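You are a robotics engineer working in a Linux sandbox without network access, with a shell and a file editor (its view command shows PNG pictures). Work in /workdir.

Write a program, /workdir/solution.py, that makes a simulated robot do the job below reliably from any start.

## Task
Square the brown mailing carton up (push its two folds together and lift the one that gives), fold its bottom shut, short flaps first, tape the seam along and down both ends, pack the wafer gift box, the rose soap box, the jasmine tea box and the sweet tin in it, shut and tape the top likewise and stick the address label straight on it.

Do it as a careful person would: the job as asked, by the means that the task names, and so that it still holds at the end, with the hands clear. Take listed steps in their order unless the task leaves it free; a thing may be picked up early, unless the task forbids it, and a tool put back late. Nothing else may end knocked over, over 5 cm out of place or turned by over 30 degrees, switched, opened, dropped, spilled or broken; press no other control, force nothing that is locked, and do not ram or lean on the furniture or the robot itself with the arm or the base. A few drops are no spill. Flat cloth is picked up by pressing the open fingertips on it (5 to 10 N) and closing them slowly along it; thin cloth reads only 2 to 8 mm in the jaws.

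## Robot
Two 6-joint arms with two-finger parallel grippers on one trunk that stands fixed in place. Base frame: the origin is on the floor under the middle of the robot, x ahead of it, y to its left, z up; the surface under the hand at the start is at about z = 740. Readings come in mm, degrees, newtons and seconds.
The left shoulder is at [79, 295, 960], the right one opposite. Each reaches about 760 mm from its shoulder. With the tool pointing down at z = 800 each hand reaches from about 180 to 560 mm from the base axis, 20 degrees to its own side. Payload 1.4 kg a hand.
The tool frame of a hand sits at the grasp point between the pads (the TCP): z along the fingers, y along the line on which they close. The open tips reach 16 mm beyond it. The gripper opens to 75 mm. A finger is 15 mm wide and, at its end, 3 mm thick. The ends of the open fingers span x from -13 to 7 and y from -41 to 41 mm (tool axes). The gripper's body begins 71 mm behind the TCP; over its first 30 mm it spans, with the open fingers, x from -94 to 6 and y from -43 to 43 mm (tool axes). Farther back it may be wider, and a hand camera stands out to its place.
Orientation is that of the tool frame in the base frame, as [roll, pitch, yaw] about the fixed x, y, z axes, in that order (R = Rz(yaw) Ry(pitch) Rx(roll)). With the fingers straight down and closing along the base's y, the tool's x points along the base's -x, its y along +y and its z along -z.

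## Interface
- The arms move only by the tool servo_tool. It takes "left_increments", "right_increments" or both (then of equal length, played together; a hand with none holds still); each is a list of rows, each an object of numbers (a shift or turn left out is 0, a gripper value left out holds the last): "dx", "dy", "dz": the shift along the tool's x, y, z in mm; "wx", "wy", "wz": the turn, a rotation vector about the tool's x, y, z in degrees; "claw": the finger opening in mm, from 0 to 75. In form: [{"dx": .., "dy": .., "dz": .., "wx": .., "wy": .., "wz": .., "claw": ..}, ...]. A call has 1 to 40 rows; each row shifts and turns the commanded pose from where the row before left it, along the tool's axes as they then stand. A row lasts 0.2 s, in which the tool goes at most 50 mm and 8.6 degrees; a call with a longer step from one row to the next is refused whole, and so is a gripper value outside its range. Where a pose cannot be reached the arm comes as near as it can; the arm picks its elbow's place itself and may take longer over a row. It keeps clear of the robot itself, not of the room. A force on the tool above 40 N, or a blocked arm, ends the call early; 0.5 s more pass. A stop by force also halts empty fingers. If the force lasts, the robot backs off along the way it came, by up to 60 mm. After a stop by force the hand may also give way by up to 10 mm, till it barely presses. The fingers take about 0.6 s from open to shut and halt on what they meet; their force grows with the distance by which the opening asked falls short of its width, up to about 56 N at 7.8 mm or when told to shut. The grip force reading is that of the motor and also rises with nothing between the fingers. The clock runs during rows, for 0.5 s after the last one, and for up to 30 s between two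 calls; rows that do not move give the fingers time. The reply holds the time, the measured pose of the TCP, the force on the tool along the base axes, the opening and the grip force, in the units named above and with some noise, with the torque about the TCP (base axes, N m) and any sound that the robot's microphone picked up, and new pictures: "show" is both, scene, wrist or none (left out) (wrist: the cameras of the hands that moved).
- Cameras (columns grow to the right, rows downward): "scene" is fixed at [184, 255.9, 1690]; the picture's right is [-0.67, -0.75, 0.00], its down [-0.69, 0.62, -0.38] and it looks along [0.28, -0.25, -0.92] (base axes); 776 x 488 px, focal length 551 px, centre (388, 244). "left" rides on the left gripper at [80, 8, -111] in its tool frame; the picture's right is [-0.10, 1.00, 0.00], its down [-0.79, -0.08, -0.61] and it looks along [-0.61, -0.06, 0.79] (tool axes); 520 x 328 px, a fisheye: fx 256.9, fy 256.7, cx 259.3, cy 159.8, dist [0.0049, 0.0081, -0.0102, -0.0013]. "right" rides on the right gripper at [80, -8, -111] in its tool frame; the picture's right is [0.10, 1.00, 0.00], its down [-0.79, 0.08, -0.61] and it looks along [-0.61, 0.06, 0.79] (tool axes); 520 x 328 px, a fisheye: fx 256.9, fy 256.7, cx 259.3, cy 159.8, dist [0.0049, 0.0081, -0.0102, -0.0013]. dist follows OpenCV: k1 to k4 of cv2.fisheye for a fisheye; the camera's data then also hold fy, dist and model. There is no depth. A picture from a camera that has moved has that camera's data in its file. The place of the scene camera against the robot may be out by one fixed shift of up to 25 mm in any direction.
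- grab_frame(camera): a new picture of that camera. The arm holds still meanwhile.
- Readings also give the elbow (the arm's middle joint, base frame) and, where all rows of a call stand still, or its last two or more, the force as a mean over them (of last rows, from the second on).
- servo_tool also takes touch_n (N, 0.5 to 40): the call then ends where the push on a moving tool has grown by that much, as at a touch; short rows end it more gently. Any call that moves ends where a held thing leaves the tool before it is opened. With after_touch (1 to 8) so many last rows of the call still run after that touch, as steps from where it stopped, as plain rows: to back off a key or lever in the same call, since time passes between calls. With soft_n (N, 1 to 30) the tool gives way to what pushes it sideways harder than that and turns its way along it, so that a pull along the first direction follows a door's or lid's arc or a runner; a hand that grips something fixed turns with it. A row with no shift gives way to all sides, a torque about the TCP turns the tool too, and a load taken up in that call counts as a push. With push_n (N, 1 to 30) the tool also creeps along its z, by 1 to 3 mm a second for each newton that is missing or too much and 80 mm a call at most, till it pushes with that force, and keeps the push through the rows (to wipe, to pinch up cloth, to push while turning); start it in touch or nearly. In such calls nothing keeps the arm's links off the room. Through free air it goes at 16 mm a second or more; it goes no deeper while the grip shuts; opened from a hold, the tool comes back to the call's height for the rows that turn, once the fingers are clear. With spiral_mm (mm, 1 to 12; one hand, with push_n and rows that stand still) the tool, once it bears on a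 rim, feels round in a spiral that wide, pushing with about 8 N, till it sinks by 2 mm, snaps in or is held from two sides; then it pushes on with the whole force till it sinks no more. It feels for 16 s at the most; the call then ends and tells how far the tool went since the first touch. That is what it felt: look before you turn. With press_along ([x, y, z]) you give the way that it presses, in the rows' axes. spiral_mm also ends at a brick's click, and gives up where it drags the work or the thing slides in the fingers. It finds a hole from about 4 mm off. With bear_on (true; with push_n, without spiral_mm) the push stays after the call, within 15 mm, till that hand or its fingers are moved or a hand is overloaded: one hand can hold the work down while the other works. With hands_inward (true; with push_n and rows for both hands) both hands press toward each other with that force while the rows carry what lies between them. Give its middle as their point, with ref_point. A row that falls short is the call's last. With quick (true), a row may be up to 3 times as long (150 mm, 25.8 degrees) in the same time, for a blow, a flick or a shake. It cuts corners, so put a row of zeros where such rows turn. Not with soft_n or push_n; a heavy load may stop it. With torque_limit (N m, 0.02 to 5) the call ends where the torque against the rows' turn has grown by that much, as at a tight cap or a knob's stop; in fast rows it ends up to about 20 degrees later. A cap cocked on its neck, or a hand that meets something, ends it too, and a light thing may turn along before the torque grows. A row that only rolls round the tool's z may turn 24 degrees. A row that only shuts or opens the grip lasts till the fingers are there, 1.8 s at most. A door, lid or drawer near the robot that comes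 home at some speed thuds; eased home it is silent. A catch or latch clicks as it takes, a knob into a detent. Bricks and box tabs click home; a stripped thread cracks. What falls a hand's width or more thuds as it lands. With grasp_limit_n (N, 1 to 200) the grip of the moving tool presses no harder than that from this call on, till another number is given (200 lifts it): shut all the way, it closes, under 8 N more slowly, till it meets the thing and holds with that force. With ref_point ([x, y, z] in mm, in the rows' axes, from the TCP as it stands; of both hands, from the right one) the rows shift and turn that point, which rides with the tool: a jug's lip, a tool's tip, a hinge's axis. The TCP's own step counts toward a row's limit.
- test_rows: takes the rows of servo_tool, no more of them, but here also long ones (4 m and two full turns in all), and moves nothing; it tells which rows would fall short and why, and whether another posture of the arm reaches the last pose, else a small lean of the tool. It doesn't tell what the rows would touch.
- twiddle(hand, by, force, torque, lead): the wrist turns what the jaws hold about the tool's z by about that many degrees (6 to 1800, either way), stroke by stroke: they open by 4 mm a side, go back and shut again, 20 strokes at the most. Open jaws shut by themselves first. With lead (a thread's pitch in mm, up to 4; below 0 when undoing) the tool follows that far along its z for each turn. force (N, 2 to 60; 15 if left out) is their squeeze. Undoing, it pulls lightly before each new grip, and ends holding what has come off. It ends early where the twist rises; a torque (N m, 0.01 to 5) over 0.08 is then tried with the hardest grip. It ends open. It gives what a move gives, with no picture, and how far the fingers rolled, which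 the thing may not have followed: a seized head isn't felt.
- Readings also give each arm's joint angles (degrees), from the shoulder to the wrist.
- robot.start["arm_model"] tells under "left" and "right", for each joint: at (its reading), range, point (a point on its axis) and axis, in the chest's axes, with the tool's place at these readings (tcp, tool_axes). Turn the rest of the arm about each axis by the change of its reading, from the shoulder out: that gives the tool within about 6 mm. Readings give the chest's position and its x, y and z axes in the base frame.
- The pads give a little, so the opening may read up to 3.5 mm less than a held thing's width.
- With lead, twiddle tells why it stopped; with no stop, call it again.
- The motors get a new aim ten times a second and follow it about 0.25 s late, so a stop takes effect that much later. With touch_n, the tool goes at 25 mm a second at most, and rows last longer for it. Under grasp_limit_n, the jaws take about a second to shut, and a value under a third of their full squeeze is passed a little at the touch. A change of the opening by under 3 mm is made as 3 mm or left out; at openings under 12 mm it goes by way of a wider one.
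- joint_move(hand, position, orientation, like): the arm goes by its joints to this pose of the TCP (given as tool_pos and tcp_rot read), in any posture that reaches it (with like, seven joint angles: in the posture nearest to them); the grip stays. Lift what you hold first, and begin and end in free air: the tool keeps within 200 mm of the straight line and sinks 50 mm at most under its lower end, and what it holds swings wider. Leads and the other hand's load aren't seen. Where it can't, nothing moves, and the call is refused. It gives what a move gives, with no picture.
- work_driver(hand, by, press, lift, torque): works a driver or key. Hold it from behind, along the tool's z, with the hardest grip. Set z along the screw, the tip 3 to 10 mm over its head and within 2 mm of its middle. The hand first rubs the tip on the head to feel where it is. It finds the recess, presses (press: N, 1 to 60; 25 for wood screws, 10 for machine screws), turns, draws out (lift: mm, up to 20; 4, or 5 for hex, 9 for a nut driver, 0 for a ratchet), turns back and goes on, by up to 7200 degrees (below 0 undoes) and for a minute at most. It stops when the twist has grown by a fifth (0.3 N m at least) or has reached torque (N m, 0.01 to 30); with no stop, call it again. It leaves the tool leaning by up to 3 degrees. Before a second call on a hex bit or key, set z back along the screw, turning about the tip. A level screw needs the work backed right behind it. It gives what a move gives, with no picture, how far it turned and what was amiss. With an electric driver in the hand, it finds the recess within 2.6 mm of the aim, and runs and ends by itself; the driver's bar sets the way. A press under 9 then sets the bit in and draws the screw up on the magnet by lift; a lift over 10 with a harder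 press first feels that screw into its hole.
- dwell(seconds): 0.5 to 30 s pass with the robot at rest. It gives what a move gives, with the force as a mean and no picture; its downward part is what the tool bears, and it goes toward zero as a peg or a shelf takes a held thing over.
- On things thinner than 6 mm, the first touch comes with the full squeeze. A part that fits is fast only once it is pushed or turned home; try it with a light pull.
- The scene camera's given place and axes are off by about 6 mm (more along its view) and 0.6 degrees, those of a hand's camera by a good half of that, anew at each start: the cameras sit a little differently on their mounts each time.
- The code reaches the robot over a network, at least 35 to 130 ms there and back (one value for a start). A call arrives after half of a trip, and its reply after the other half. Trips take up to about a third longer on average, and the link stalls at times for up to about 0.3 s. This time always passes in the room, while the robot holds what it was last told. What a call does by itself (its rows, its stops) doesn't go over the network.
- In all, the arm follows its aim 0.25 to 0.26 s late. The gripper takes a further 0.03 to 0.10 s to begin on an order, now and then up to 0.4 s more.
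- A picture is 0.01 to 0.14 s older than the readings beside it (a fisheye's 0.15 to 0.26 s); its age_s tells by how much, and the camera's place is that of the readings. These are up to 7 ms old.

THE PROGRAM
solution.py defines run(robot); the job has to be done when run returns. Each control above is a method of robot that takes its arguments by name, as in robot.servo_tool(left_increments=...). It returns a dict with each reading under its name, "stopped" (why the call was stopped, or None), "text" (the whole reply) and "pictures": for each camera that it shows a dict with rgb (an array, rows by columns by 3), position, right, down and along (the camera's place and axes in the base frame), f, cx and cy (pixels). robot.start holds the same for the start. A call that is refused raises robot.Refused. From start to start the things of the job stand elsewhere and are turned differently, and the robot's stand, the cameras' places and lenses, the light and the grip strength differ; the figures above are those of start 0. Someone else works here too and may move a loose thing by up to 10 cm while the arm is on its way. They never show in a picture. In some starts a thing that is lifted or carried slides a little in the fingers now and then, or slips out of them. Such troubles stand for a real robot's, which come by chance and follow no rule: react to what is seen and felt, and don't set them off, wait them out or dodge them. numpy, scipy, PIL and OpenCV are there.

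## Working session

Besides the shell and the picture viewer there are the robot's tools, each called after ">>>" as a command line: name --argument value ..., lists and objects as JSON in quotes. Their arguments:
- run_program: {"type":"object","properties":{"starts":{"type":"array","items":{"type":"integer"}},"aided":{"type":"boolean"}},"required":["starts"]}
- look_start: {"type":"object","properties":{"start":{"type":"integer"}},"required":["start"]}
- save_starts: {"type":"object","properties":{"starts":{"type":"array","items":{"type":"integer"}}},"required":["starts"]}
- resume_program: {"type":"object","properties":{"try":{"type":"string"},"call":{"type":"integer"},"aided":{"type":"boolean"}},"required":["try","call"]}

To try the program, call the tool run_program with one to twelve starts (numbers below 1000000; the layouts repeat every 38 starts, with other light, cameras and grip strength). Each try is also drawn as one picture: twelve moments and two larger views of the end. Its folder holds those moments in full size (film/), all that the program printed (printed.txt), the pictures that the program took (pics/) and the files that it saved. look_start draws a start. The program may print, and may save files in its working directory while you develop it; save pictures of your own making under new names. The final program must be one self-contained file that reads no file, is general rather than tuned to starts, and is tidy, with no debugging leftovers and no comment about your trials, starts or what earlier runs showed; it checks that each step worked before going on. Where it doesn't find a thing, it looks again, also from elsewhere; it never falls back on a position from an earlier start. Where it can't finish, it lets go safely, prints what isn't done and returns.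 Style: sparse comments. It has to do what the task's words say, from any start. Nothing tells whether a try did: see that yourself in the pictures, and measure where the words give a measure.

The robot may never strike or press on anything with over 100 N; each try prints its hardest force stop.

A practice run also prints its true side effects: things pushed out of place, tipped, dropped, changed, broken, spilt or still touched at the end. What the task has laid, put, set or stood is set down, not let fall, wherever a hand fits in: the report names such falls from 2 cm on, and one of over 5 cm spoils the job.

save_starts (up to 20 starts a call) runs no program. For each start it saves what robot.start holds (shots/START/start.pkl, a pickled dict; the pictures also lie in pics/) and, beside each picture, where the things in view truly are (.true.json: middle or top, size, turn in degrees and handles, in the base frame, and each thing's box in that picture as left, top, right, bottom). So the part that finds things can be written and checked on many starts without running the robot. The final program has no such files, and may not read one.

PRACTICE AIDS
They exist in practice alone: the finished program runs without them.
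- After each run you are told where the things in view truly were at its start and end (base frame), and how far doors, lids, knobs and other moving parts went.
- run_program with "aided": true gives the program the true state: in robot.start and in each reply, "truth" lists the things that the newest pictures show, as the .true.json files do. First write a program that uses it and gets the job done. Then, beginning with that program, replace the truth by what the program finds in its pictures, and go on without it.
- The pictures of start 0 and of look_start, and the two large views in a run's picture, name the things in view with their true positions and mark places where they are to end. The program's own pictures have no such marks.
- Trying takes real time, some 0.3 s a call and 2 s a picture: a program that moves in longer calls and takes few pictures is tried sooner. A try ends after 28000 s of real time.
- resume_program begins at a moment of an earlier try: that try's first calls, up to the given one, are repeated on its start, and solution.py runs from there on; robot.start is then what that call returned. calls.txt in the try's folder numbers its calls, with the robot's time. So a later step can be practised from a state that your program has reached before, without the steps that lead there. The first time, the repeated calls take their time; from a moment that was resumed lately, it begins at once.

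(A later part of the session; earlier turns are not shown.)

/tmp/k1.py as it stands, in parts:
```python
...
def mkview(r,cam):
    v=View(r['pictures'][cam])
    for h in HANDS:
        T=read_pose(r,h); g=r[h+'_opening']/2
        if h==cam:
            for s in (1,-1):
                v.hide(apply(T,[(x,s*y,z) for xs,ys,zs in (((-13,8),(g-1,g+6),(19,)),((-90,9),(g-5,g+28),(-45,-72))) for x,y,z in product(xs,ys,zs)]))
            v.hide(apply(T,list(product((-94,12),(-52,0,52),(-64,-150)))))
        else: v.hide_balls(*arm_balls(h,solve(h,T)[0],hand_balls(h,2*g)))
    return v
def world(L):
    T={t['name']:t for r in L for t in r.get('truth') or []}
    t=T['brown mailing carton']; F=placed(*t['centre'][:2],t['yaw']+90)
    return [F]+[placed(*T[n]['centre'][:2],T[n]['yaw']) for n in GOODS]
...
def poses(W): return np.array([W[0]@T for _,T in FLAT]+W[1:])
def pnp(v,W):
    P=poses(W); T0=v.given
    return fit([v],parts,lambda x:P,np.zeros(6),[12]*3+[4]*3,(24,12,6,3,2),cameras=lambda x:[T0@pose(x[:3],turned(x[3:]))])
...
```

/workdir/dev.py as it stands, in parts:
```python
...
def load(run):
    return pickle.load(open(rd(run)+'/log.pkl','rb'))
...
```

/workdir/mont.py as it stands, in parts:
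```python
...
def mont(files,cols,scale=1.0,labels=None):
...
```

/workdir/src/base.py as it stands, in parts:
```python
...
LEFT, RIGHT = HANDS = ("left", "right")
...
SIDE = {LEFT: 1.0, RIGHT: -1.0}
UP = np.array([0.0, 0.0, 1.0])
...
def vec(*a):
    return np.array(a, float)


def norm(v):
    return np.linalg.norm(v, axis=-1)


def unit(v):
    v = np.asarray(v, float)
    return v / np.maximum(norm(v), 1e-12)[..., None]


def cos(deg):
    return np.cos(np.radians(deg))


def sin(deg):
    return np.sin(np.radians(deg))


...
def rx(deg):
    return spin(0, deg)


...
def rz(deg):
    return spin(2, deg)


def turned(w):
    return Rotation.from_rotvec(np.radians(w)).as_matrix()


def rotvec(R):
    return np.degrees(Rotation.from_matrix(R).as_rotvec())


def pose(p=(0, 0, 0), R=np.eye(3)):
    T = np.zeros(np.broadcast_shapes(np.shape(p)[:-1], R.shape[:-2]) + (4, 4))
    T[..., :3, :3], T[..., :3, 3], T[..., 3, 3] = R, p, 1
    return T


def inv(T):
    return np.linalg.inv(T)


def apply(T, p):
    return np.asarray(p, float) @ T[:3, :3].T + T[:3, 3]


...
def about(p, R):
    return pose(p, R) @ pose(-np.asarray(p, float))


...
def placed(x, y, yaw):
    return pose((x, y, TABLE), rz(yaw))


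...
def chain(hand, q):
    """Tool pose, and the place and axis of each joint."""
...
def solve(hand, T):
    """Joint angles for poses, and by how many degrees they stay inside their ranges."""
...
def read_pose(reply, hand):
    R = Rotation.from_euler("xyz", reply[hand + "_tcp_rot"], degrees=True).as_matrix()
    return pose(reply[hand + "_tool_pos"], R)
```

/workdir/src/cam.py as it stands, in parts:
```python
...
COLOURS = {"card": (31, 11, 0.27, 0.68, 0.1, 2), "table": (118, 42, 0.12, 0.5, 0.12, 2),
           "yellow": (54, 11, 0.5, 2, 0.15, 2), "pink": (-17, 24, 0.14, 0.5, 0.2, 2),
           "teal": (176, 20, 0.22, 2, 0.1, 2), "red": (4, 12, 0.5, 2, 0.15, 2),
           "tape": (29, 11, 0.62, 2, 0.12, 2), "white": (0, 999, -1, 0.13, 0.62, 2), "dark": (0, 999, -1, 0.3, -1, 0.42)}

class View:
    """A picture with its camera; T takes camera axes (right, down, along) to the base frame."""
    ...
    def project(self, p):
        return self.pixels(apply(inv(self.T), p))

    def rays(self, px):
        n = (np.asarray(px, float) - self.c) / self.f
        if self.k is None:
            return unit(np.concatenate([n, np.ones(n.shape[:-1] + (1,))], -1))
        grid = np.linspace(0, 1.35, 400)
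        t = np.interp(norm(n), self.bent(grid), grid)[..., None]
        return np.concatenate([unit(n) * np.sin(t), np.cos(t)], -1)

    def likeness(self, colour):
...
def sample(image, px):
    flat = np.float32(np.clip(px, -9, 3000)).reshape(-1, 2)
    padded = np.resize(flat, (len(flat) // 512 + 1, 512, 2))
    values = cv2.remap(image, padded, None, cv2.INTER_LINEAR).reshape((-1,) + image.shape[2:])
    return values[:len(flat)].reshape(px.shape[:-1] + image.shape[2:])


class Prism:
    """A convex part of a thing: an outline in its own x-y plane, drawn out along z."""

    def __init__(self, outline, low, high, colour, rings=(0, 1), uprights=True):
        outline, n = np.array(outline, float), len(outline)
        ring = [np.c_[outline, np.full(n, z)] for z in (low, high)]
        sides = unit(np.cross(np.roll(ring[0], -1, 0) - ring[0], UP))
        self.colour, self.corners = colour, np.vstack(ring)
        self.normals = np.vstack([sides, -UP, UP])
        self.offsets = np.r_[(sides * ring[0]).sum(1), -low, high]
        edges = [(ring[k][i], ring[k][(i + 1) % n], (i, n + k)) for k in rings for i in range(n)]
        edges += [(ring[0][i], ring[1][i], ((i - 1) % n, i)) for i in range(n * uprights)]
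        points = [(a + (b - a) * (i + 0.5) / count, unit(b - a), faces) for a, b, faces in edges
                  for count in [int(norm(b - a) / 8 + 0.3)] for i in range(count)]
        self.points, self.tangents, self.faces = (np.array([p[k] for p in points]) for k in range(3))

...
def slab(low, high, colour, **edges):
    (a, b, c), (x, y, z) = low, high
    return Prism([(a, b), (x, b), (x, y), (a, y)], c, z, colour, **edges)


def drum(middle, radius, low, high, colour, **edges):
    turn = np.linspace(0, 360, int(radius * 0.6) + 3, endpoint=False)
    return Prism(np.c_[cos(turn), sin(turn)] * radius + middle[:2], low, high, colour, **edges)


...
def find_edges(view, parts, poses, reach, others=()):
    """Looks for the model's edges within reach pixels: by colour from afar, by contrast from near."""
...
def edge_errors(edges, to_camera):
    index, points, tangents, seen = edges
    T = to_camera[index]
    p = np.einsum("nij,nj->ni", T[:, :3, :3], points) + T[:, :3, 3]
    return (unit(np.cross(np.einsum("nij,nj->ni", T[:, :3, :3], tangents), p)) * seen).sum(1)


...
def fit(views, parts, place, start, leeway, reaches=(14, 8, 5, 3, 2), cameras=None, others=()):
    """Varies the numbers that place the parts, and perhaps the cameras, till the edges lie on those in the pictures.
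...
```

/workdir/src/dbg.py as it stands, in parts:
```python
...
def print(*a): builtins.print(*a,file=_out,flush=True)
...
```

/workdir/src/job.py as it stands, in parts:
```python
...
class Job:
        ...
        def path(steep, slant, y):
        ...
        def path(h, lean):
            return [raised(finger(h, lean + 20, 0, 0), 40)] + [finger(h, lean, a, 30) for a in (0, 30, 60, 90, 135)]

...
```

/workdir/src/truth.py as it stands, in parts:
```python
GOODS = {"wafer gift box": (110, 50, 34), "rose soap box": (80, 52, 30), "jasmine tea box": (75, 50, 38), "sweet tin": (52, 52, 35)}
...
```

View /workdir/v/a.png

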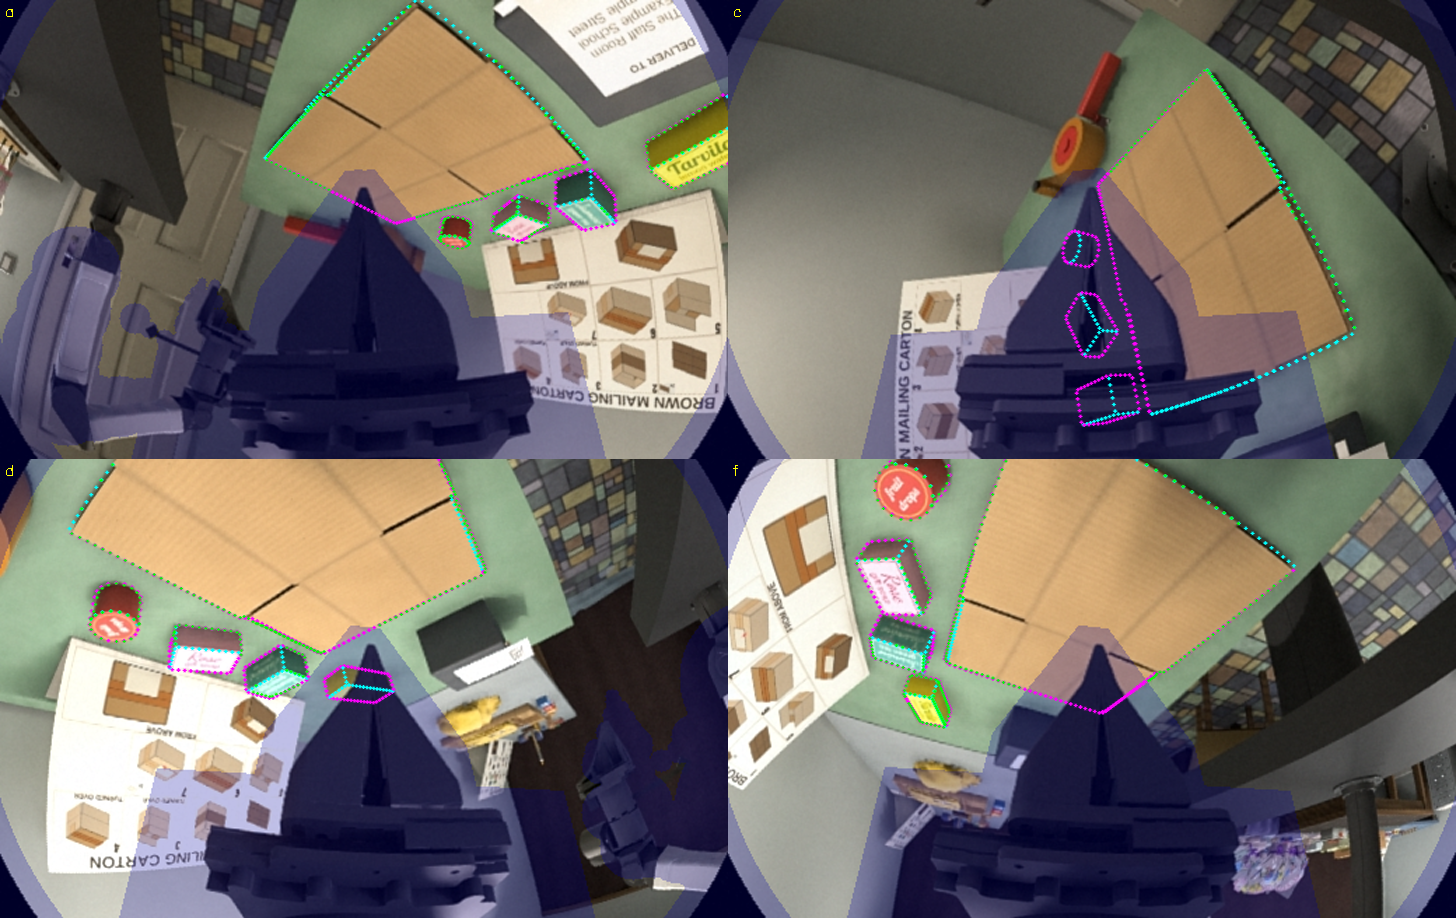

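```bash
cd /workdir; python3 - <<'E'
s=open('/tmp/k1.py').read()
s=s.replace("(((-13,8),(g-1,g+6),(19,)),((-90,9),(g-5,g+28),(-45,-72)))","(((-13,5),(g-2,g+5),(17,)),((-90,0),(g-2,g+27),(-45,-72)))").replace("product((-94,12),(-52,0,52),(-64,-150))","product((-94,0),(-47,0,47),(-68,-150))")
open('/tmp/k1.py','w').write(s)
s=open('src/cam.py').read()
s=s.replace('"teal": (176, 20, 0.22, 2, 0.1, 2)','"teal": (172, 24, 0.22, 2, 0.1, 2)').replace('"pink": (-17, 24, 0.14, 0.5, 0.2, 2)','"pink": (-22, 32, 0.09, 0.5, 0.2, 2)')
open('src/cam.py','w').write(s)
E
cat > /tmp/k2.py <<'E'
from k1 import *
def torque(h,q):
    T,places,turns=chain(h,q)
    M=[(0.75,T[...,:3,3]+T[...,:3,:3]@vec(-38,0,-110),6),(0.4,places[...,4,:],5),(0.45,(places[...,3,:]+places[...,4,:])/2-40*turns[...,4,:],4),(1.0,(places[...,2,:]+places[...,3,:])/2,3),(1.5,(places[...,1,:]+places[...,2,:])/2,2)]
    return sum((turns*np.cross(p[...,None,:]-places,-UP*m*9.81e-3)).sum(-1)*(np.arange(6)<n) for m,p,n in M)
def data(run):
    L=load(run); W=world(L); D={h:[] for h in HANDS}
    for i,r in enumerate(L):
        for h in HANDS:
            if h in r.get('pictures',{}) and i>2:
                v=mkview(r,h); x,n,sh=pnp(v,W); v.q=solve(h,read_pose(r,h))[0]; v.mount=inv(read_pose(r,h))@v.given; v.dq=v.q-solve(h,read_pose([p for p in L[:i-1] if 't' in p][-1],h))[0]; v.h_=h
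                if n>110 and sh>0.6: D[h].append(v)
    return W,D
if __name__=='__main__':
  np.set_printoptions(precision=2)
  for run in ('46.6','46.35','46.18'):
    W,D=data(run); V=D[LEFT]+D[RIGHT]
    for it in range(3):
        x,n,sh=fit(V,parts,lambda x:poses([T@pose((*x[3*i:3*i+2],0),rz(x[3*i+2])) for i,T in enumerate(W)]),np.zeros(15),[.1,.1,.4]*5,(2,))
        W=[T@pose((*x[3*i:3*i+2],0),rz(x[3*i+2])) for i,T in enumerate(W)]
        for v in V: pnp(v,W)
    pickle.dump((W,{h:[(v.q,v.dq,v.mount,v.T) for v in D[h]] for h in HANDS}),open(f'/tmp/cal{run}.pkl','wb'))
    print(run,len(D[LEFT]),len(D[RIGHT]),sh)
E
cd /tmp; python3 k2.py; cat > /tmp/k3.py <<'E'
from k2 import *
np.set_printoptions(precision=2)
for run in ('46.6','46.35','46.18'):
    W,D=pickle.load(open(f'/tmp/cal{run}.pkl','rb'))
    for h in HANDS:
        q,dq,M,C=map(np.array,zip(*D[h])); tau=torque(h,q)
        for name,feats in (('none',[]),('off',[1+0*q]),('off+tau',[1+0*q,tau]),('off+sgn',[1+0*q,np.tanh(tau/0.05)]),('off+tau+sgn',[1+0*q,tau,np.tanh(tau/0.05)]),('+dir',[1+0*q,tau,np.tanh(tau/0.05),np.sign(dq)])):
            def res(x):
                T=chain(h,q+sum(f*x[6+6*i:12+6*i] for i,f in enumerate(feats)))[0]
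                E=inv(T)@C@inv(M@pose(x[:3],turned(x[3:6])))
                return np.c_[E[:,:3,3],rotvec(E[:,:3,:3])*4]
            x=least_squares(lambda x:np.r_[res(x).ravel(),x[:3]/3,x[3:6]/.4,x[6:]/2],np.zeros(6+6*len(feats)),loss='soft_l1').x
            r=res(x); print(run,h,'%-12s'%name,'pos %.1f/%.1f rot %.2f/%.2f'%(np.median(norm(r[:,:3])),norm(r[:,:3]).max(),np.median(norm(r[:,3:]))/4,norm(r[:,3:]).max()/4),*(x.reshape(-1,6) if name=='off+tau+sgn' else []))
E
python3 k3.py
```

```text
46.6 25 24 0.8858574181117533
46.35 23 26 0.915422077922078
46.18 23 25 0.9092056546617301
46.6 left none         pos 3.8/10.9 rot 0.97/1.70
46.6 left off          pos 3.3/10.0 rot 0.50/1.60
46.6 left off+tau      pos 3.3/10.1 rot 0.42/1.48
46.6 left off+sgn      pos 3.3/9.9 rot 0.46/1.55
46.6 left off+tau+sgn  pos 3.3/10.1 rot 0.45/1.47 [-1.32 -2.73 -4.29 -0.05  0.17  0.27] [ 0.19 -0.01 -0.49  1.04  0.17  3.22] [-0.    0.03  0.05  0.64  1.46  0.03] [ 0.   -0.01 -0.49 -0.03 -0.17 -0.1 ]
46.6 left +dir         pos 2.8/10.8 rot 0.48/1.36
46.6 right none         pos 10.0/20.9 rot 3.96/7.06
46.6 right off          pos 7.1/16.0 rot 0.62/1.46
46.6 right off+tau      pos 6.2/15.8 rot 0.70/1.38
46.6 right off+sgn      pos 7.1/16.0 rot 0.61/1.40
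46.6 right off+tau+sgn  pos 6.2/15.8 rot 0.68/1.36 [ 1.79 -5.03  0.43  0.11 -0.25 -0.46] [-0.88  1.21 -1.59  4.86  0.32 -5.38] [-0.   -0.06  0.05  0.45 -0.97 -0.03] [-0.    1.2  -1.59  0.15  0.08 -0.21]
46.6 right +dir         pos 6.3/16.0 rot 0.66/1.40
46.35 left none         pos 10.7/23.8 rot 2.38/4.47
46.35 left off          pos 3.8/12.9 rot 0.39/1.88
46.35 left off+tau      pos 3.4/12.9 rot 0.53/1.98
46.35 left off+sgn      pos 3.4/13.2 rot 0.47/1.77
46.35 left off+tau+sgn  pos 2.8/13.4 rot 0.51/1.90 [-5.09 -0.43  3.08 -0.23 -0.25 -0.06] [ 1.24  0.74 -0.44  2.29  0.13 -2.61] [ 0.   -0.04 -0.01  0.17  0.27  0.01] [ 0.    0.74 -0.44  0.13 -0.27  0.16]
46.35 left +dir         pos 2.9/14.0 rot 0.44/1.88
46.35 right none         pos 3.7/6.6 rot 0.80/1.37
46.35 right off          pos 2.5/5.6 rot 0.33/1.00
46.35 right off+tau      pos 2.8/4.7 rot 0.32/1.02
46.35 right off+sgn      pos 2.8/4.7 rot 0.31/0.97
46.35 right off+tau+sgn  pos 2.7/4.5 rot 0.28/1.04 [ 1.11 -1.76  3.29 -0.03  0.08 -0.06] [-0.39  0.18 -0.45  0.96 -0.54 -1.39] [-0.    0.01 -0.04  0.28  0.48  0.01] [ 0.    0.28 -0.45  0.17 -0.06 -0.06]
46.35 right +dir         pos 2.6/5.0 rot 0.29/0.83
46.18 left none         pos 3.7/9.5 rot 1.08/2.08
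46.18 left off          pos 2.7/6.9 rot 0.40/1.39
46.18 left off+tau      pos 2.8/7.0 rot 0.35/1.28
46.18 left off+sgn      pos 2.7/6.8 rot 0.41/1.37
46.18 left off+tau+sgn  pos 2.8/7.0 rot 0.35/1.29 [-2.09  0.67 -3.1   0.18 -0.09  0.09] [ 0.25  0.11 -0.31  0.31 -0.17  1.43] [-0.    0.03  0.01  0.64  0.21  0.02] [-0.    0.11 -0.31  0.22 -0.04 -0.14]
46.18 left +dir         pos 2.7/7.3 rot 0.35/1.31
46.18 right none         pos 3.8/8.5 rot 1.62/2.28
46.18 right off          pos 3.7/7.6 rot 0.41/1.09
46.18 right off+tau      pos 3.7/8.0 rot 0.37/0.92
46.18 right off+sgn      pos 3.6/7.3 rot 0.32/0.84
46.18 right off+tau+sgn  pos 3.4/8.0 rot 0.36/0.85 [ 0.47 -3.57  3.99 -0.2   0.11 -0.04] [ 0.07  0.33 -0.49  1.76  0.95 -2.86] [ 0.   -0.01 -0.08  0.39 -0.82 -0.08] [ 0.    0.34 -0.49  0.04 -0.03 -0.24]
46.18 right +dir         pos 3.3/7.5 rot 0.36/0.90
```

```bash
cd /tmp; cat > /tmp/k4.py <<'E'
from k2 import *
np.set_printoptions(precision=2)
def fk(h,q,rot,tr):
    T,places,turns=chain(h,q)
    return T
for run in ('46.6','46.35','46.18'):
    W=pickle.load(open(f'/tmp/cal{run}.pkl','rb'))[0]; _,D=data(run); P=poses(W)
    for h in HANDS:
        V=D[h]; q=np.array([v.q for v in V]); M=np.array([v.mount for v in V]); tau=torque(h,q); dq=np.array([v.dq for v in V])
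        E=[find_edges(v,parts,P,2)[0] for v in V]
        e0=np.concatenate([edge_errors(e,inv(v.T)@P) for e,v in zip(E,V)]); ok=np.abs(e0)<1
        print(run,h,'free %.3f'%np.sqrt((e0[ok]**2).mean()))
        for name,feats,base in (('off',[1+0*q],0),('off+tau',[1+0*q,tau],0),('off+base',[1+0*q],1),('off+tau+base',[1+0*q,tau],1),('+sgn',[1+0*q,tau,np.tanh(tau/0.05)],1),('+dir',[1+0*q,tau,np.tanh(tau/0.05),np.sign(dq)],1)):
            def cams(x):
                T=chain(h,q+sum(f*x[12+6*i:18+6*i] for i,f in enumerate(feats)))[0]
                return pose(x[6:9]*base)@about((60,300*SIDE[h],960),turned(x[9:12]*base))@T@M@pose(x[:3],turned(x[3:6]))
            res=lambda x:np.concatenate([edge_errors(e,inv(T)@P) for e,T in zip(E,cams(x))])[ok]
            x=least_squares(lambda x:np.r_[res(x),x[:3]/3,x[3:6]/.4,x[6:9]/5,x[9:12],x[12:]/2],np.zeros(12+6*len(feats))).x
            print('   %-12s %.3f'%(name,np.sqrt((res(x)**2).mean())),*(x.reshape(-1,6) if name in('+sgn',) else []))
E
python3 k4.py
```

```text
46.6 left free 0.396
   off          0.830
   off+tau      0.759
   off+base     0.743
   off+tau+base 0.704
   +sgn         0.702 [-1.2  -2.78 -6.24 -0.22  0.09  0.25] [ 2.91 -1.36 -0.42 -0.1  -0.37  0.01] [ 0.02  0.04 -0.2   0.75  0.1   3.01] [0.   0.04 0.05 0.36 0.65 2.71] [-0.    0.04 -0.2   0.09 -0.   -0.16]
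   +dir         0.623
46.6 right free 0.379
   off          2.254
   off+tau      1.435
   off+base     0.787
   off+tau+base 0.762
   +sgn         0.716 [-1.09 -0.47 -6.85  0.13  0.07 -0.24] [17.25  1.17 -3.98 -0.31 -0.94  0.01] [ 0.03  0.35 -0.03  3.97 -0.04 -4.49] [ 0.    0.02  0.04  0.12 -0.5  -1.15] [-0.    0.37 -0.03  0.05  0.3   0.08]
   +dir         0.639
46.35 left free 0.403
   off          1.491
   off+tau      1.252
   off+base     0.943
   off+tau+base 0.857
   +sgn         0.808 [-6.79  0.03  2.56 -0.17 -0.04 -0.31] [10.46  3.39  0.64  0.26 -1.26  0.04] [ 0.16  0.09  0.58  1.06  0.63 -3.63] [-0.    0.05  0.    0.57  0.    0.03] [-0.    0.09  0.58  0.18  0.22 -0.26]
   +dir         0.714
46.35 right free 0.401
   off          1.008
   off+tau      0.923
   off+base     0.842
   off+tau+base 0.721
   +sgn         0.626 [-0.31 -1.02  2.94 -0.02  0.23  0.12] [ 4.07 -1.92  1.3   0.09 -0.76 -0.  ] [ 0.    0.09  0.02  0.17 -0.66 -1.12] [0.   0.05 0.   0.53 0.69 1.87] [ 0.    0.24  0.02  0.1   0.2  -0.09]
   +dir         0.521
46.18 left free 0.391
   off          0.951
   off+tau      0.813
   off+base     0.804
   off+tau+base 0.740
   +sgn         0.690 [-2.53  0.2  -3.94  0.02 -0.07 -0.02] [ 2.86 -1.9   0.15 -0.07 -0.72  0.04] [ 0.16  0.04  0.17 -0.5   0.01  1.34] [ 0.    0.05  0.02  0.46 -0.12  0.49] [0.   0.04 0.17 0.79 0.26 0.12]
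   +dir         0.616
46.18 right free 0.380
   off          1.549
   off+tau      1.287
   off+base     0.806
   off+tau+base 0.709
   +sgn         0.670 [-0.32 -0.78 -0.62 -0.17  0.21 -0.05] [ 7.8   1.05 -0.37  0.11 -1.05  0.07] [ 0.28  0.06  0.27  0.55  0.75 -2.43] [0.   0.05 0.02 0.48 0.57 0.85] [ 0.    0.24  0.27  0.02  0.07 -0.06]
   +dir         0.588
```

```bash
cd /tmp; cat > /tmp/k5.py <<'E'
from k2 import *
import os
np.set_printoptions(precision=2)
if not os.path.exists('/tmp/k5.pkl'):
  A={}
  for run in ('46.6','46.35','46.18'):
    W=pickle.load(open(f'/tmp/cal{run}.pkl','rb'))[0]; _,D=data(run); P=poses(W); r0=load(run)[0]
    for h in HANDS:
        V=D[h]; E=[find_edges(v,parts,P,2)[0] for v in V]
        E=[tuple(a[np.abs(edge_errors(e,inv(v.T)@P))<1] for a in e) for e,v in zip(E,V)]
        A[run,h]=(P,E,np.array([v.q for v in V]),np.array([v.dq for v in V]),np.array([v.mount for v in V]),solve(h,read_pose(r0,h))[0])
  pickle.dump(A,open('/tmp/k5.pkl','wb'))
A=pickle.load(open('/tmp/k5.pkl','rb'))
SIG=dict(mt=[3]*3,mr=[.4]*3,bt=[20]*3,off=[4]*6,br=[1]*3,tau=[1,.3,.3,2,2,3],sgn=[.3,.01,.01,.3,.3,.3],dir=[.3]*6,len=[3]*5,f=[1],ax=[1]*6)
def go(key,use):
    P,E,q,dq,M,q0=A[key]; h=key[1]; tau=torque(h,q)
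    def un(u):
        d={k:np.zeros(len(s)) for k,s in SIG.items()}; i=0
        for k in use: d[k]=u[i:i+len(SIG[k])]*SIG[k]; i+=len(SIG[k])
        return d
    def tool(d,q,tau,dq):
        T,pl,tu=chain(h,q+d['off']+d['tau']*tau+d['sgn']*np.tanh(tau/.05)+d['dir']*np.sign(dq))
        T[...,:3,3]+=sum(unit(pl[...,i+1,:]-pl[...,i,:])*d['len'][i] for i in range(4))+tu[...,2,:]*d['len'][4]
        return pose(d['bt'])@about((60,300*SIDE[h],960),turned(d['br']))@T
    def res(u):
        d=un(u); C=tool(d,q,tau,dq)@M@pose(d['mt'],turned(d['mr'])); out=[]
        for e,T in zip(E,C):
            s=e[3]
            if 'f' in use:
                t=np.arccos(unit(s)[:,2:])*(1+d['f']/100); s=np.c_[unit(s[:,:2])*np.sin(t),np.cos(t)]*257
            out.append(edge_errors(e[:3]+(s,),inv(T)@P))
        return np.concatenate(out)
    u=least_squares(lambda u:np.r_[res(u),u],np.zeros(sum(len(SIG[k]) for k in use)),method='lm').x
    d=un(u); d['e0']=(tool(d,q0,torque(h,q0),0)-chain(h,q0)[0])[:3,3]
    return np.sqrt((res(u)**2).mean()),d
B=['mt','mr','bt','off']
if __name__=='__main__':
  for ex in ('','tau','tau br','tau len','tau f','tau sgn','tau dir','tau dir len','tau dir br','tau dir br len sgn f'):
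    R=[go(k,B+ex.split()) for k in A]; print('%-22s'%ex,vec(*[r[0] for r in R]))
  for k in R[0][1]:
    if k!='ax': print(k,*[r[1][k] for r in R])
E
python3 k5.py
```

```text
                       [0.76 0.89 1.09 0.87 0.85 0.93]
tau                    [0.71 0.87 0.95 0.76 0.76 0.81]
tau br                 [0.7  0.76 0.86 0.72 0.74 0.71]
tau len                [0.67 0.85 0.93 0.73 0.69 0.74]
tau f                  [0.71 0.87 0.95 0.76 0.76 0.81]
tau sgn                [0.71 0.81 0.93 0.69 0.73 0.79]
tau dir                [0.64 0.76 0.89 0.64 0.69 0.75]
tau dir len            [0.61 0.74 0.86 0.62 0.63 0.67]
tau dir br             [0.64 0.66 0.75 0.62 0.67 0.65]
tau dir br len sgn f   [0.6  0.62 0.7  0.54 0.58 0.58]
mt [-0.56 -2.84 -6.21] [-0.18 -2.02 -6.3 ] [-5.25  0.16 -0.61] [-0.31 -1.38  2.48] [-1.78  0.62 -3.36] [-0.17 -0.96 -2.33]
mr [-0.23  0.06  0.13] [ 0.14 -0.16  0.02] [-0.21 -0.31 -0.21] [0.01 0.22 0.16] [ 0.09 -0.1  -0.07] [-0.22  0.13 -0.01]
bt [ 3.53  1.07 -0.39] [15.34 -0.41 -1.66] [10.4   3.18 -2.41] [ 2.3  -2.6   1.84] [ 3.11  1.18 -0.26] [ 7.67 -0.27  2.11]
off [-0.06  0.71 -0.9   0.99 -0.02  3.12] [ 0.06  0.28  0.21  3.91 -0.14 -4.83] [ 0.17  1.16  0.11  1.61  0.59 -3.91] [-0.05  0.17 -0.6   0.33 -0.64 -1.24] [ 0.15  1.22 -0.5  -0.04 -0.08  1.41] [ 0.29 -0.29  0.8   0.5   0.87 -2.62]
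br [-0.11 -0.13 -0.  ] [-0.3  -0.99  0.  ] [ 0.2  -1.48  0.01] [ 0.1  -0.61 -0.  ] [-0.07 -0.52  0.01] [ 0.23 -0.91  0.02]
tau [ 0.    0.01  0.03  0.23 -0.03  3.55] [0.   0.04 0.03 0.4  0.18 0.73] [ 0.    0.03  0.05  0.14 -0.   -1.17] [0.   0.05 0.1  0.29 0.77 2.09] [ 0.    0.    0.02  0.11 -0.11 -0.29] [ 0.    0.08  0.03  0.48 -0.17  0.35]
sgn [ 0.   -0.   -0.    0.08  0.13 -0.21] [ 0.    0.    0.    0.02  0.19 -0.05] [ 0.   -0.   -0.    0.19  0.17  0.15] [ 0.    0.08  0.    0.12  0.14 -0.08] [ 0.    0.   -0.    0.49  0.22  0.16] [0.   0.07 0.   0.06 0.19 0.03]
dir [-0.11 -0.01 -0.01 -0.01 -0.01 -0.03] [-0.11 -0.06 -0.02 -0.03  0.01 -0.04] [-0.14 -0.04 -0.03 -0.03 -0.05 -0.07] [-0.14  0.03  0.06 -0.   -0.02 -0.01] [-0.08 -0.02  0.   -0.01  0.02 -0.06] [-0.11 -0.08 -0.05 -0.06 -0.05  0.01]
len [-1.53  1.81 -0.01  0.   -2.02] [-0.53  2.6   2.53  2.46 -0.43] [-1.9   0.69  1.23 -1.73 -0.61] [-0.35 -0.03  2.07 -0.99 -0.06] [-1.41  1.41  0.08 -1.88 -2.45] [0.44 0.87 1.47 2.55 1.81]
f [-0.02] [-0.3] [-0.4] [-0.34] [0.07] [-0.34]
e0 [3.1  0.13 1.68] [1.32 3.81 2.59] [ 1.7   3.42 -0.96] [ 1.63 -2.53  2.97] [2.89 0.19 1.25] [ 5.02  1.67 -2.37]
```

```bash
cd /workdir
cat > /tmp/f1.py <<'E'
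from k1 import *
ims=[]
for s,h in ((6,LEFT),(12,RIGHT)):
    st=pickle.load(open(f'/workdir/shots/{s}/start.pkl','rb')); v=View(st['pictures'][h]); T=read_pose(st,h)
    im=cv2.resize(np.uint8(v.rgb[...,::-1]**0.7*255),None,fx=2,fy=2,interpolation=cv2.INTER_CUBIC)
    for sg in (1,-1):
        for p in ((7,37.5,16),(-13,37.5,16),(7,37.5,-15),(7,37.5,-45),(6,43,-71),(-94,43,-71)):
            cv2.circle(im,tuple(np.int32(v.project(apply(T,vec(*p)*(1,sg,1)))*2+.5)),2,(0,0,255),-1)
    ims.append(im[200:,170:870])
cv2.imwrite('/workdir/v/a.png',np.hstack(ims))
print(set(round(pickle.load(open(f'/workdir/shots/{s}/start.pkl','rb'))[h+'_opening']) for s in range(38) for h in HANDS))
print([round(pickle.load(open(f'/workdir/shots/{s}/start.pkl','rb'))['pictures']['left']['f']) for s in range(38)])
E
cd /tmp; python3 f1.py
```

```text
{75}
[257, 257, 257, 257, 257, 257, 257, 257, 257, 257, 257, 257, 257, 257, 257, 257, 257, 257, 257, 257, 257, 257, 257, 257, 257, 257, 257, 257, 257, 257, 257, 257, 257, 257, 257, 257, 257, 257]
```

View /workdir/v/a.png

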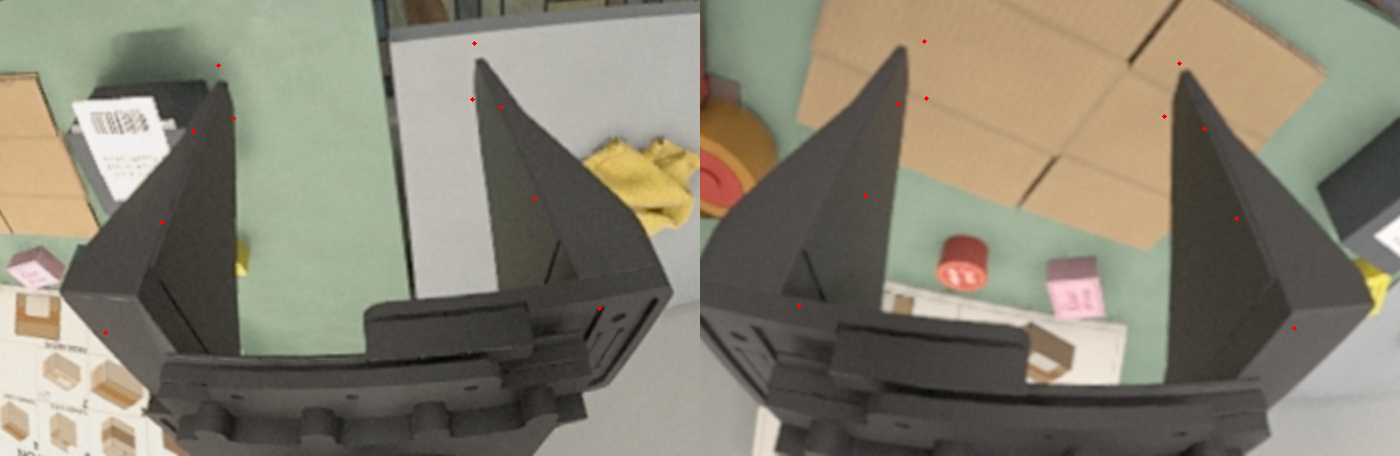

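```bash
cd /workdir; python3 - <<'E'
s=open('src/cam.py').read()
s=s.replace("colour, rings=(0, 1), uprights=True):","colour, rings=(0, 1), uprights=True, only=None):")
s=s.replace("for k in rings for i in range(n)]","for k in rings for i in only or range(n)]")
s=s.replace('"dark": (0, 999, -1, 0.3, -1, 0.42)}','\n           "grey": (0, 999, -1, 0.2, -1, 0.5), "black": (0, 999, -1, 2, -1, 0.25)}')
open('src/cam.py','w').write(s)
E
cat > /tmp/f2.py <<'E'
from k1 import *
np.set_printoptions(precision=2)
def fingers(g):
    one=dict(uprights=False,only=(0,))
    inner=Prism([(g[0],8),(g[1],-30),(0,-30)],-.1,0,'black',**one)
    outer=Prism([(g[3],-42),(g[2],-12),(38,-42)],-.1,0,'black',**one)
    tip=Prism([(g[5],-2),(g[4],14),(38,-2)],-.1,0,'black',**one)
    rail=Prism([(5,g[6]),(-25,g[6]),(0,-100)],-.1,0,'black',**one)
    A=pose((0,37.5,0),rx(90)); B=pose((0,0,0),rz(90)@rx(90)); Mi=np.diag([1.,-1,1,1])
    return [inner,outer,tip]*2+[rail],np.array([A,B,B,Mi@A,Mi@B,Mi@B,B])
V=[]
for s in range(38):
    st=pickle.load(open(f'/workdir/shots/{s}/start.pkl','rb'))
    for h in HANDS:
        v=View(st['pictures'][h]); v.T=v.given=inv(read_pose(st,h))@v.T; V.append(v)
def back(v,px,n,d):
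    r=v.T[:3,:3]@v.rays(vec(*px)); return v.T[:3,3]+r*(d-v.T[:3,3]@n)/(r@n)
if __name__=='__main__':
    ims=[]
    for k in (0,1):
        m=np.median([v.likeness('black') for v in V[k::2]],0); v=V[k]
        if k==0:
            for name,n,d,a,b in (('inner',(0,1,0),37.5,lambda t:(t,37.5,8),lambda t:(t,37.5,-30)),):pass
        for sg in (1,-1):
            def cross(f,ts):
                val=sample(np.float32(m),v.project(np.array([f(t) for t in ts]))); i=np.flatnonzero((val[:-1]>.5)&(val[1:]<=.5)); return ts[i[0]] if len(i) else np.nan
            print(k,sg,'inner',vec(*[cross(lambda t:(t,sg*37.5,z),np.arange(0,-90,-.2)) for z in (14,8,0,-10,-20,-30)]),'outer',vec(*[cross(lambda t:(0,sg*t,z),np.arange(36,80,.1)) for z in (16,14,6,-2,-12,-22,-32,-42,-50,-58)]))
        print('rail',vec(*[cross(lambda t:(0,y,t),np.arange(-100,-20,.1)) for y in (-25,-15,-5,0,5,10,20)]))
E
cd /tmp; python3 f2.py
```

```text
0 1 inner [  nan   nan  -6.2 -12.  -18.  -24.8] outer [44.1 44.2 45.5 47.  50.1 53.9 58.1 62.2 64.6 64.5]
0 -1 inner [ -6.6 -14.2 -20.  -27.  -33.2 -39.8] outer [44.9 45.2 46.  47.6 50.4 54.6 58.5 62.7 64.9 61.6]
rail [-40.8 -72.9 -72.6 -72.  -62.8 -61.  -61.2]
1 1 inner [ -3.8  -9.  -17.2 -24.  -31.6 -37.8] outer [42.8 43.3 45.1 46.5 50.1 54.3 58.5 62.6 65.7 63.8]
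1 -1 inner [  nan   nan   nan  -8.4 -15.  -20.6] outer [ nan 43.8 46.1 47.4 50.7 54.9 58.5 62.5 64.8 65.2]
rail [-62.4 -62.3 -63.6 -73.2 -73.8 -73.8 -70.8]
```

```bash
cd /tmp; python3 - <<'E'
s=open('f2.py').read()
s=s[:s.index("if __name__")]
s=s.replace("A=pose((0,37.5,0),rx(90))","A=pose((0,g[7],0),rx(90))").replace("[(g[0],8),(g[1],-30),(0,-30)]","[(g[0],0),(g[1],-30),(0,-30)]").replace("[(5,g[6]),(-25,g[6]),(0,-100)]","[(-2,g[6]),(-17,g[6]),(0,-100)]")
s=s.replace("def fingers(g):","def fingers(g,k):").replace("Mi@B,Mi@B,B])","Mi@B,Mi@B,Mi@B if k else B])")
s+='''
g=vec(-28,-52,50.3,62.5,44,47.4,-73,40)
mt=lambda v,x:pose(x[:3])@v.given@pose((0,0,0),turned(x[3:]))
for it in range(4):
    X=[];E=[];N=[]
    for i,v in enumerate(V):
        p,P=fingers(g,i%2); v.T=v.given
        x,n,sh=fit([v],p,lambda x:P,np.zeros(6),[3]*3+[.25]*3,(14,7,3,2),cameras=lambda x:[mt(v,x)]); X.append(x);E.append(fit.last[0][0]);N.append((n,sh,np.median(abs(fit.last[1]))))
    X=np.array(X); print(g,X.mean(0),X.std(0),np.min(N,0),np.median(N,0)); print('   ',X[::2].mean(0),X[1::2].mean(0)); X=X-X.mean(0)
    def res(g):
        out=[]
        for k in (0,1):
            p,P=fingers(g,k); a=np.array([q.points[0] for q in p]); t=np.array([q.tangents[0] for q in p])
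            out+=[edge_errors((e[0],a[e[0]],t[e[0]],e[3]),inv(mt(v,x))@P) for v,x,e in list(zip(V,X,E))[k::2]]
        return np.concatenate(out)
    g=least_squares(res,g,loss='cauchy').x
for s in (6,35,18): print(s,*[V[2*s+k].given[:3,:3].T@X[2*s+k,:3] for k in (0,1)])
'''
open('f2.py','w').write(s)
E
python3 f2.py
```

```text
[-28.  -52.   50.3  62.5  44.   47.4 -73.   40. ] [-1.37  0.16  0.02 -0.01  0.    0.  ] [2.31 2.12 1.68 0.03 0.04 0.03] [5.   0.21 0.13] [22.    0.92  0.26]
    [-1.25 -0.2  -0.26 -0.01 -0.01 -0.01] [-1.49  0.51  0.3  -0.01  0.02  0.01]
[-31.   -50.64  51.88  64.42  45.43  48.37 -72.31  40.45] [-0.31  0.14  0.31  0.    0.01  0.  ] [2.26 2.12 1.54 0.03 0.04 0.02] [4.   0.18 0.08] [20.    0.91  0.18]
    [-0.34 -0.16 -0.01  0.   -0.01 -0.  ] [-0.27  0.45  0.63  0.    0.02  0.01]
[-33.58 -52.87  52.23  64.78  45.7   48.54 -72.42  41.09] [-0.08  0.11  0.29  0.    0.01  0.01] [2.33 2.2  1.61 0.03 0.04 0.02] [4.   0.18 0.08] [20.    0.91  0.2 ]
    [-0.14 -0.2  -0.05 -0.   -0.01  0.  ] [-0.02  0.42  0.63  0.01  0.02  0.01]
[-35.5  -54.55  52.31  64.85  45.78  48.59 -72.63  41.52] [0.01 0.08 0.19 0.   0.01 0.01] [2.32 2.19 1.59 0.03 0.04 0.02] [2.   0.09 0.06] [21.    0.95  0.18]
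    [-0.05 -0.22 -0.11  0.   -0.01  0.  ] [0.08 0.39 0.49 0.01 0.02 0.01]
6 [-0.65 -3.4  -4.05] [-2.23 -2.79 -3.5 ]
35 [-5.7   0.14 -0.3 ] [-0.07 -1.45  3.16]
18 [-1.97 -0.18 -2.46] [-1.07 -1.78  0.87]
```

```bash
cd /workdir
cat > /tmp/g1.py <<'E'
from k2 import *
import os
if not os.path.exists('/tmp/views.pkl'):
    A={}
    for run in ('46.6','46.35','46.18'):
        _,D=data(run); W=pickle.load(open(f'/tmp/cal{run}.pkl','rb'))[0]; V=D[LEFT]+D[RIGHT]
        for v in V: pnp(v,W); v.maps={}
        A[run]=(V,{t['name']:t for r in load(run) for t in r.get('truth') or []})
    pickle.dump(A,open('/tmp/views.pkl','wb'))
A=pickle.load(open('/tmp/views.pkl','rb'))
def virt(v,c,size,n=330):
    z=unit(c-v.T[:3,3]); x=unit(np.cross(z,UP)); y=np.cross(z,x); g=np.linspace(-size,size,n)
    P=c+g[None,:,None]*x+g[:,None,None]*y; px=v.project(P)
    return np.uint8(sample(v.rgb,px)[...,::-1]**.8*255).copy(),sample(v.clear,px).mean()
if __name__=='__main__':
    R=[]
    for run,(V,T) in A.items():
        c=vec(*T['label feeder']['centre'])
        for v in V:
            im,cl=virt(v,c+(-10,0,10),105); d=apply(inv(placed(*c[:2],T['label feeder']['yaw']+90)),v.T[:3,3])
            if cl>.9: R.append((norm(d),im,str(np.int_(d))))
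    R.sort(key=lambda r:r[0]); cv2.imwrite('/workdir/v/a.png',mont([r[1] for r in R[:16:2]],4,1,[r[2] for r in R[:16:2]]))
E
cd /tmp; python3 g1.py
```

```text
(no output)
```

View /workdir/v/a.png

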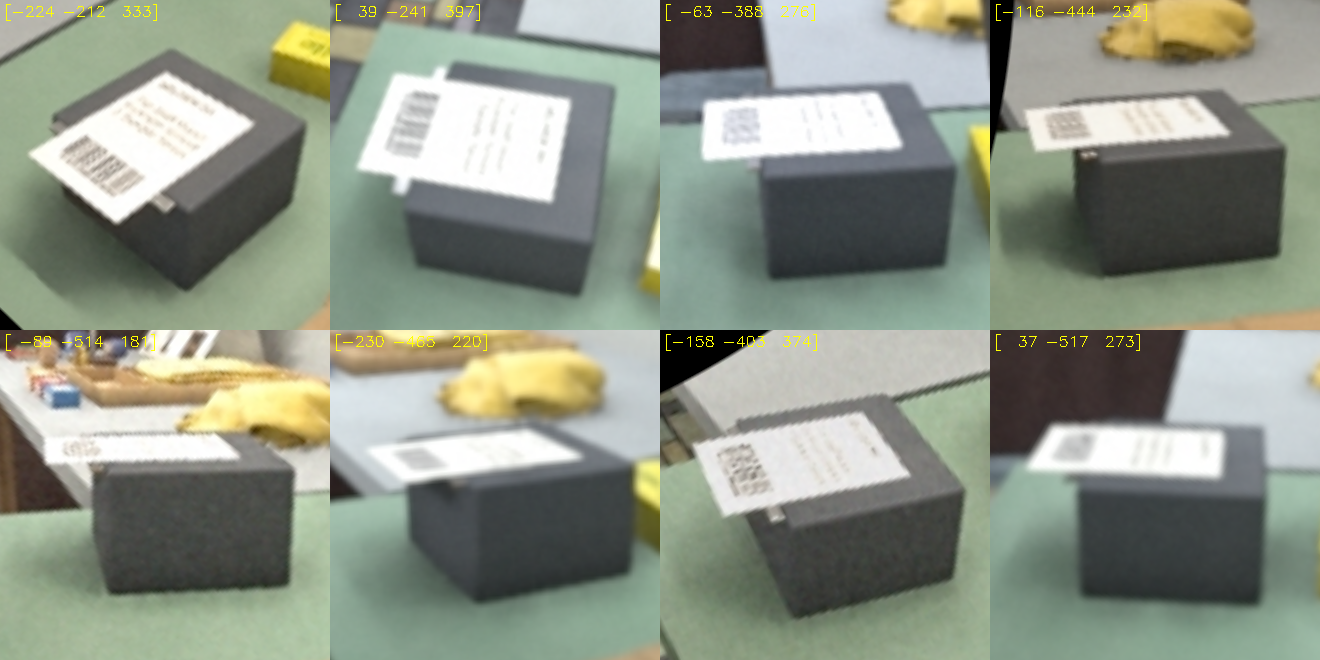

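```bash
cd /tmp; cat > g2.py <<'E'
from g1 import *
def dims(V,T,specs,reaches=(6,3,2,2),lee=4):
    ps=[];C=[];H=[]
    for kind,lo,hi,col,kw in specs:
        lo,hi=vec(*lo),vec(*hi); c,h=(lo+hi)/2,(hi-lo)/2; C.append(c);H.append(h)
        ps.append(slab(-h,h,col,**kw) if kind=='s' else drum((0,0),h[0],-h[2],h[2],col,**kw))
    def place(x):
        return np.array([T@pose((0,0,0),turned(x[-3:]))@pose(c+(d[:3]+d[3:])/2,np.diag(1+(d[3:]-d[:3])/2/h*(h>1))) for c,h,d in zip(C,H,x[:-3].reshape(-1,6))])
    x,n,sh=fit(V,ps,place,np.zeros(6*len(ps)+3),[lee]*6*len(ps)+[.01,3 if lee>4 else .01,2 if lee>4 else .5],reaches)
    print('  ',n,'%.2f'%sh,*['%s%s'%(c-h+d[:3],c+h+d[3:]) for c,h,d in zip(C,H,x[:-3].reshape(-1,6))],x[-3:])
    return ps,place(x)
if __name__=='__main__':
 for run,(V,T) in A.items():
    P=lambda n,d=0:placed(*T[n]['centre'][:2],T[n]['yaw']+d)
    print(run)
    dims(V,P('label feeder',90),[('s',(-52,-60,0),(59,60,74),'grey',{}),('s',(-83,-38,74.5),(31,38,75.5),'white',TOP)])
    dims(V,P('red tape gun'),[('s',(-153,-28,11),(-33,-6,47),'red',{}),('d',(-20,-47.5,5),(90,62.5,53),'tape',{}),('d',(-3,-30.5,53),(73,45.5,54),'red',TOP),('d',(129.5,-62.5,3),(153.5,-38.5,55),'black',{})])
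    for n,(x,y,z) in GOODS.items(): dims(V,P(n),[('d' if 'tin' in n else 's',(-x/2,-y/2,0),(x/2,y/2,z),COL[n],{})])
    dims(V,P('brown mailing carton',90),[('s',(-127,-255,12),(127,-45,12.9),'card',dict(TOP,only=(0,1,3))),('s',(-127,-45,3),(127,105,3.8),'card',dict(TOP,only=(1,3))),('s',(-122,60,7),(122,105,7.6),'card',dict(TOP,only=(2,)))])
E
python3 g2.py; cat > g3.py <<'E'
from g1 import *
ims=[]
for run,(V,T) in A.items():
    X,Y=np.meshgrid(np.arange(1100,100,-3.),np.arange(700,-700,-3.),indexing='ij'); P=np.stack([X,Y,0*X+740],-1)
    S=np.array([np.where(sample(v.clear,v.project(P))[...,None]>.9,sample(v.rgb,v.project(P)),np.nan) for v in V[::3]])
    im=np.uint8(np.nan_to_num(np.nanmedian(S,0))[...,::-1]*255).copy()
    for x in range(200,1100,100):
        cv2.putText(im,str(x),(0,int((1100-x)/3)),0,.35,(0,255,255))
        for y in range(-600,700,100): cv2.circle(im,(int((700-y)/3),int((1100-x)/3)),2 if y==0 else 1,(0,255,255),-1)
    ims.append(im)
cv2.imwrite('/workdir/v/a.png',np.hstack(ims))
E
python3 g3.py 2>/dev/null
```

```text
46.6
   1682 0.81 [-50.7 -58.1   2. ][57.7 60.9 74.1] [-82.8 -36.9  75.8][31.6 39.9 76.8] [ 0.  0. -0.]
   3183 0.81 [-153.8  -32.8   16.2][-24.1  -9.9  44.1] [-17.8 -47.1   6.2][90.2 61.6 54.6] [  1.  -32.5  57.3][70.5 45.6 58.3] [125.9 -60.   -2.7][152.6 -41.6  56.9] [-0.   0.   0.6]
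   1696 0.95 [-54.  -25.7   0.8][55.5 25.  33.4] [-0.  -0.  -0.2]
   1615 0.84 [-40.7 -26.3   0.5][39.7 26.2 29.5] [-0.   0.  -0.1]
   1386 0.79 [-37.4 -24.    0.2][36.9 24.7 37.3] [ 0.   0.  -0.1]
   1152 0.93 [-25.3 -24.8   0.8][25.4 27.5 34.6] [ 0.  0. -0.]
   4495 0.92 [-127.1 -254.8   12. ][126.6 -45.   12.9] [-127.2  -45.     5. ][126.3 105.    5.8] [-122.    60.     6.6][122.  104.8   7.2] [-0.  0. -0.]
46.35
   1887 0.87 [-50.5 -58.9   2.9][57.6 58.6 74.3] [-84.1 -40.4  76.7][31.3 38.2 77.7] [ 0.   0.  -0.2]
   2362 0.76 [-151.3  -31.3   15.6][-23.9  -9.7  43.6] [-16.6 -47.6   6.5][90.7 60.5 54.7] [ -0.8 -27.9  57. ][71.5 45.9 58. ] [126.9 -62.6  -1.1][152.3 -41.3  57.5] [-0.  -0.  -0.1]
   1328 0.87 [-55.  -24.8   1.8][55.2 25.2 33.7] [-0.  -0.  -0.1]
   1754 0.96 [-39.9 -26.3   0.8][39.9 26.3 29.4] [-0.   0.   0.2]
   1673 0.92 [-37.8 -24.5   0.3][36.6 24.4 37.1] [0.  0.  0.2]
   960 0.93 [-25.4 -25.6   1.7][25.5 25.6 35. ] [-0.  0. -0.]
   4308 0.91 [-126.8 -255.1   12. ][127.  -45.   12.9] [-126.8  -45.     4.1][127.3 105.    4.9] [-122.    60.     6.6][122.  104.6   7.2] [-0.  -0.  -0.2]
46.18
   1676 0.89 [-51.3 -59.7   2.3][57.4 58.2 74.5] [-83.7 -38.3  75. ][32.4 39.7 76. ] [ 0.   0.  -0.2]
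   3033 0.87 [-151.5  -31.8   16. ][-22.5  -9.6  43.8] [-16.2 -46.4   6.5][91.  62.1 54.6] [  1.1 -29.   57.4][71.7 46.4 58.4] [129.1 -62.   -1.9][153.3 -39.2  56.9] [-0.   0.   0.1]
   1028 0.81 [-55.3 -25.6   1. ][54.8 24.6 33.4] [ 0.   0.  -0.5]
   1668 0.95 [-40.1 -26.2   0.6][40.2 26.3 29.6] [-0.  -0.   0.2]
   1380 0.89 [-37.7 -24.2   0.1][36.9 25.2 37.3] [ 0.   0.  -0.1]
   924 0.97 [-26.4 -25.5   0.8][24.9 25.2 34.8] [-0.  0.  0.]
   4361 0.91 [-126.9 -254.9   11.9][126.8 -45.   12.8] [-126.7  -45.     4.2][127.2 105.    5. ] [-122.    60.     6.8][122.  104.6   7.4] [-0.  -0.  -0.2]
```

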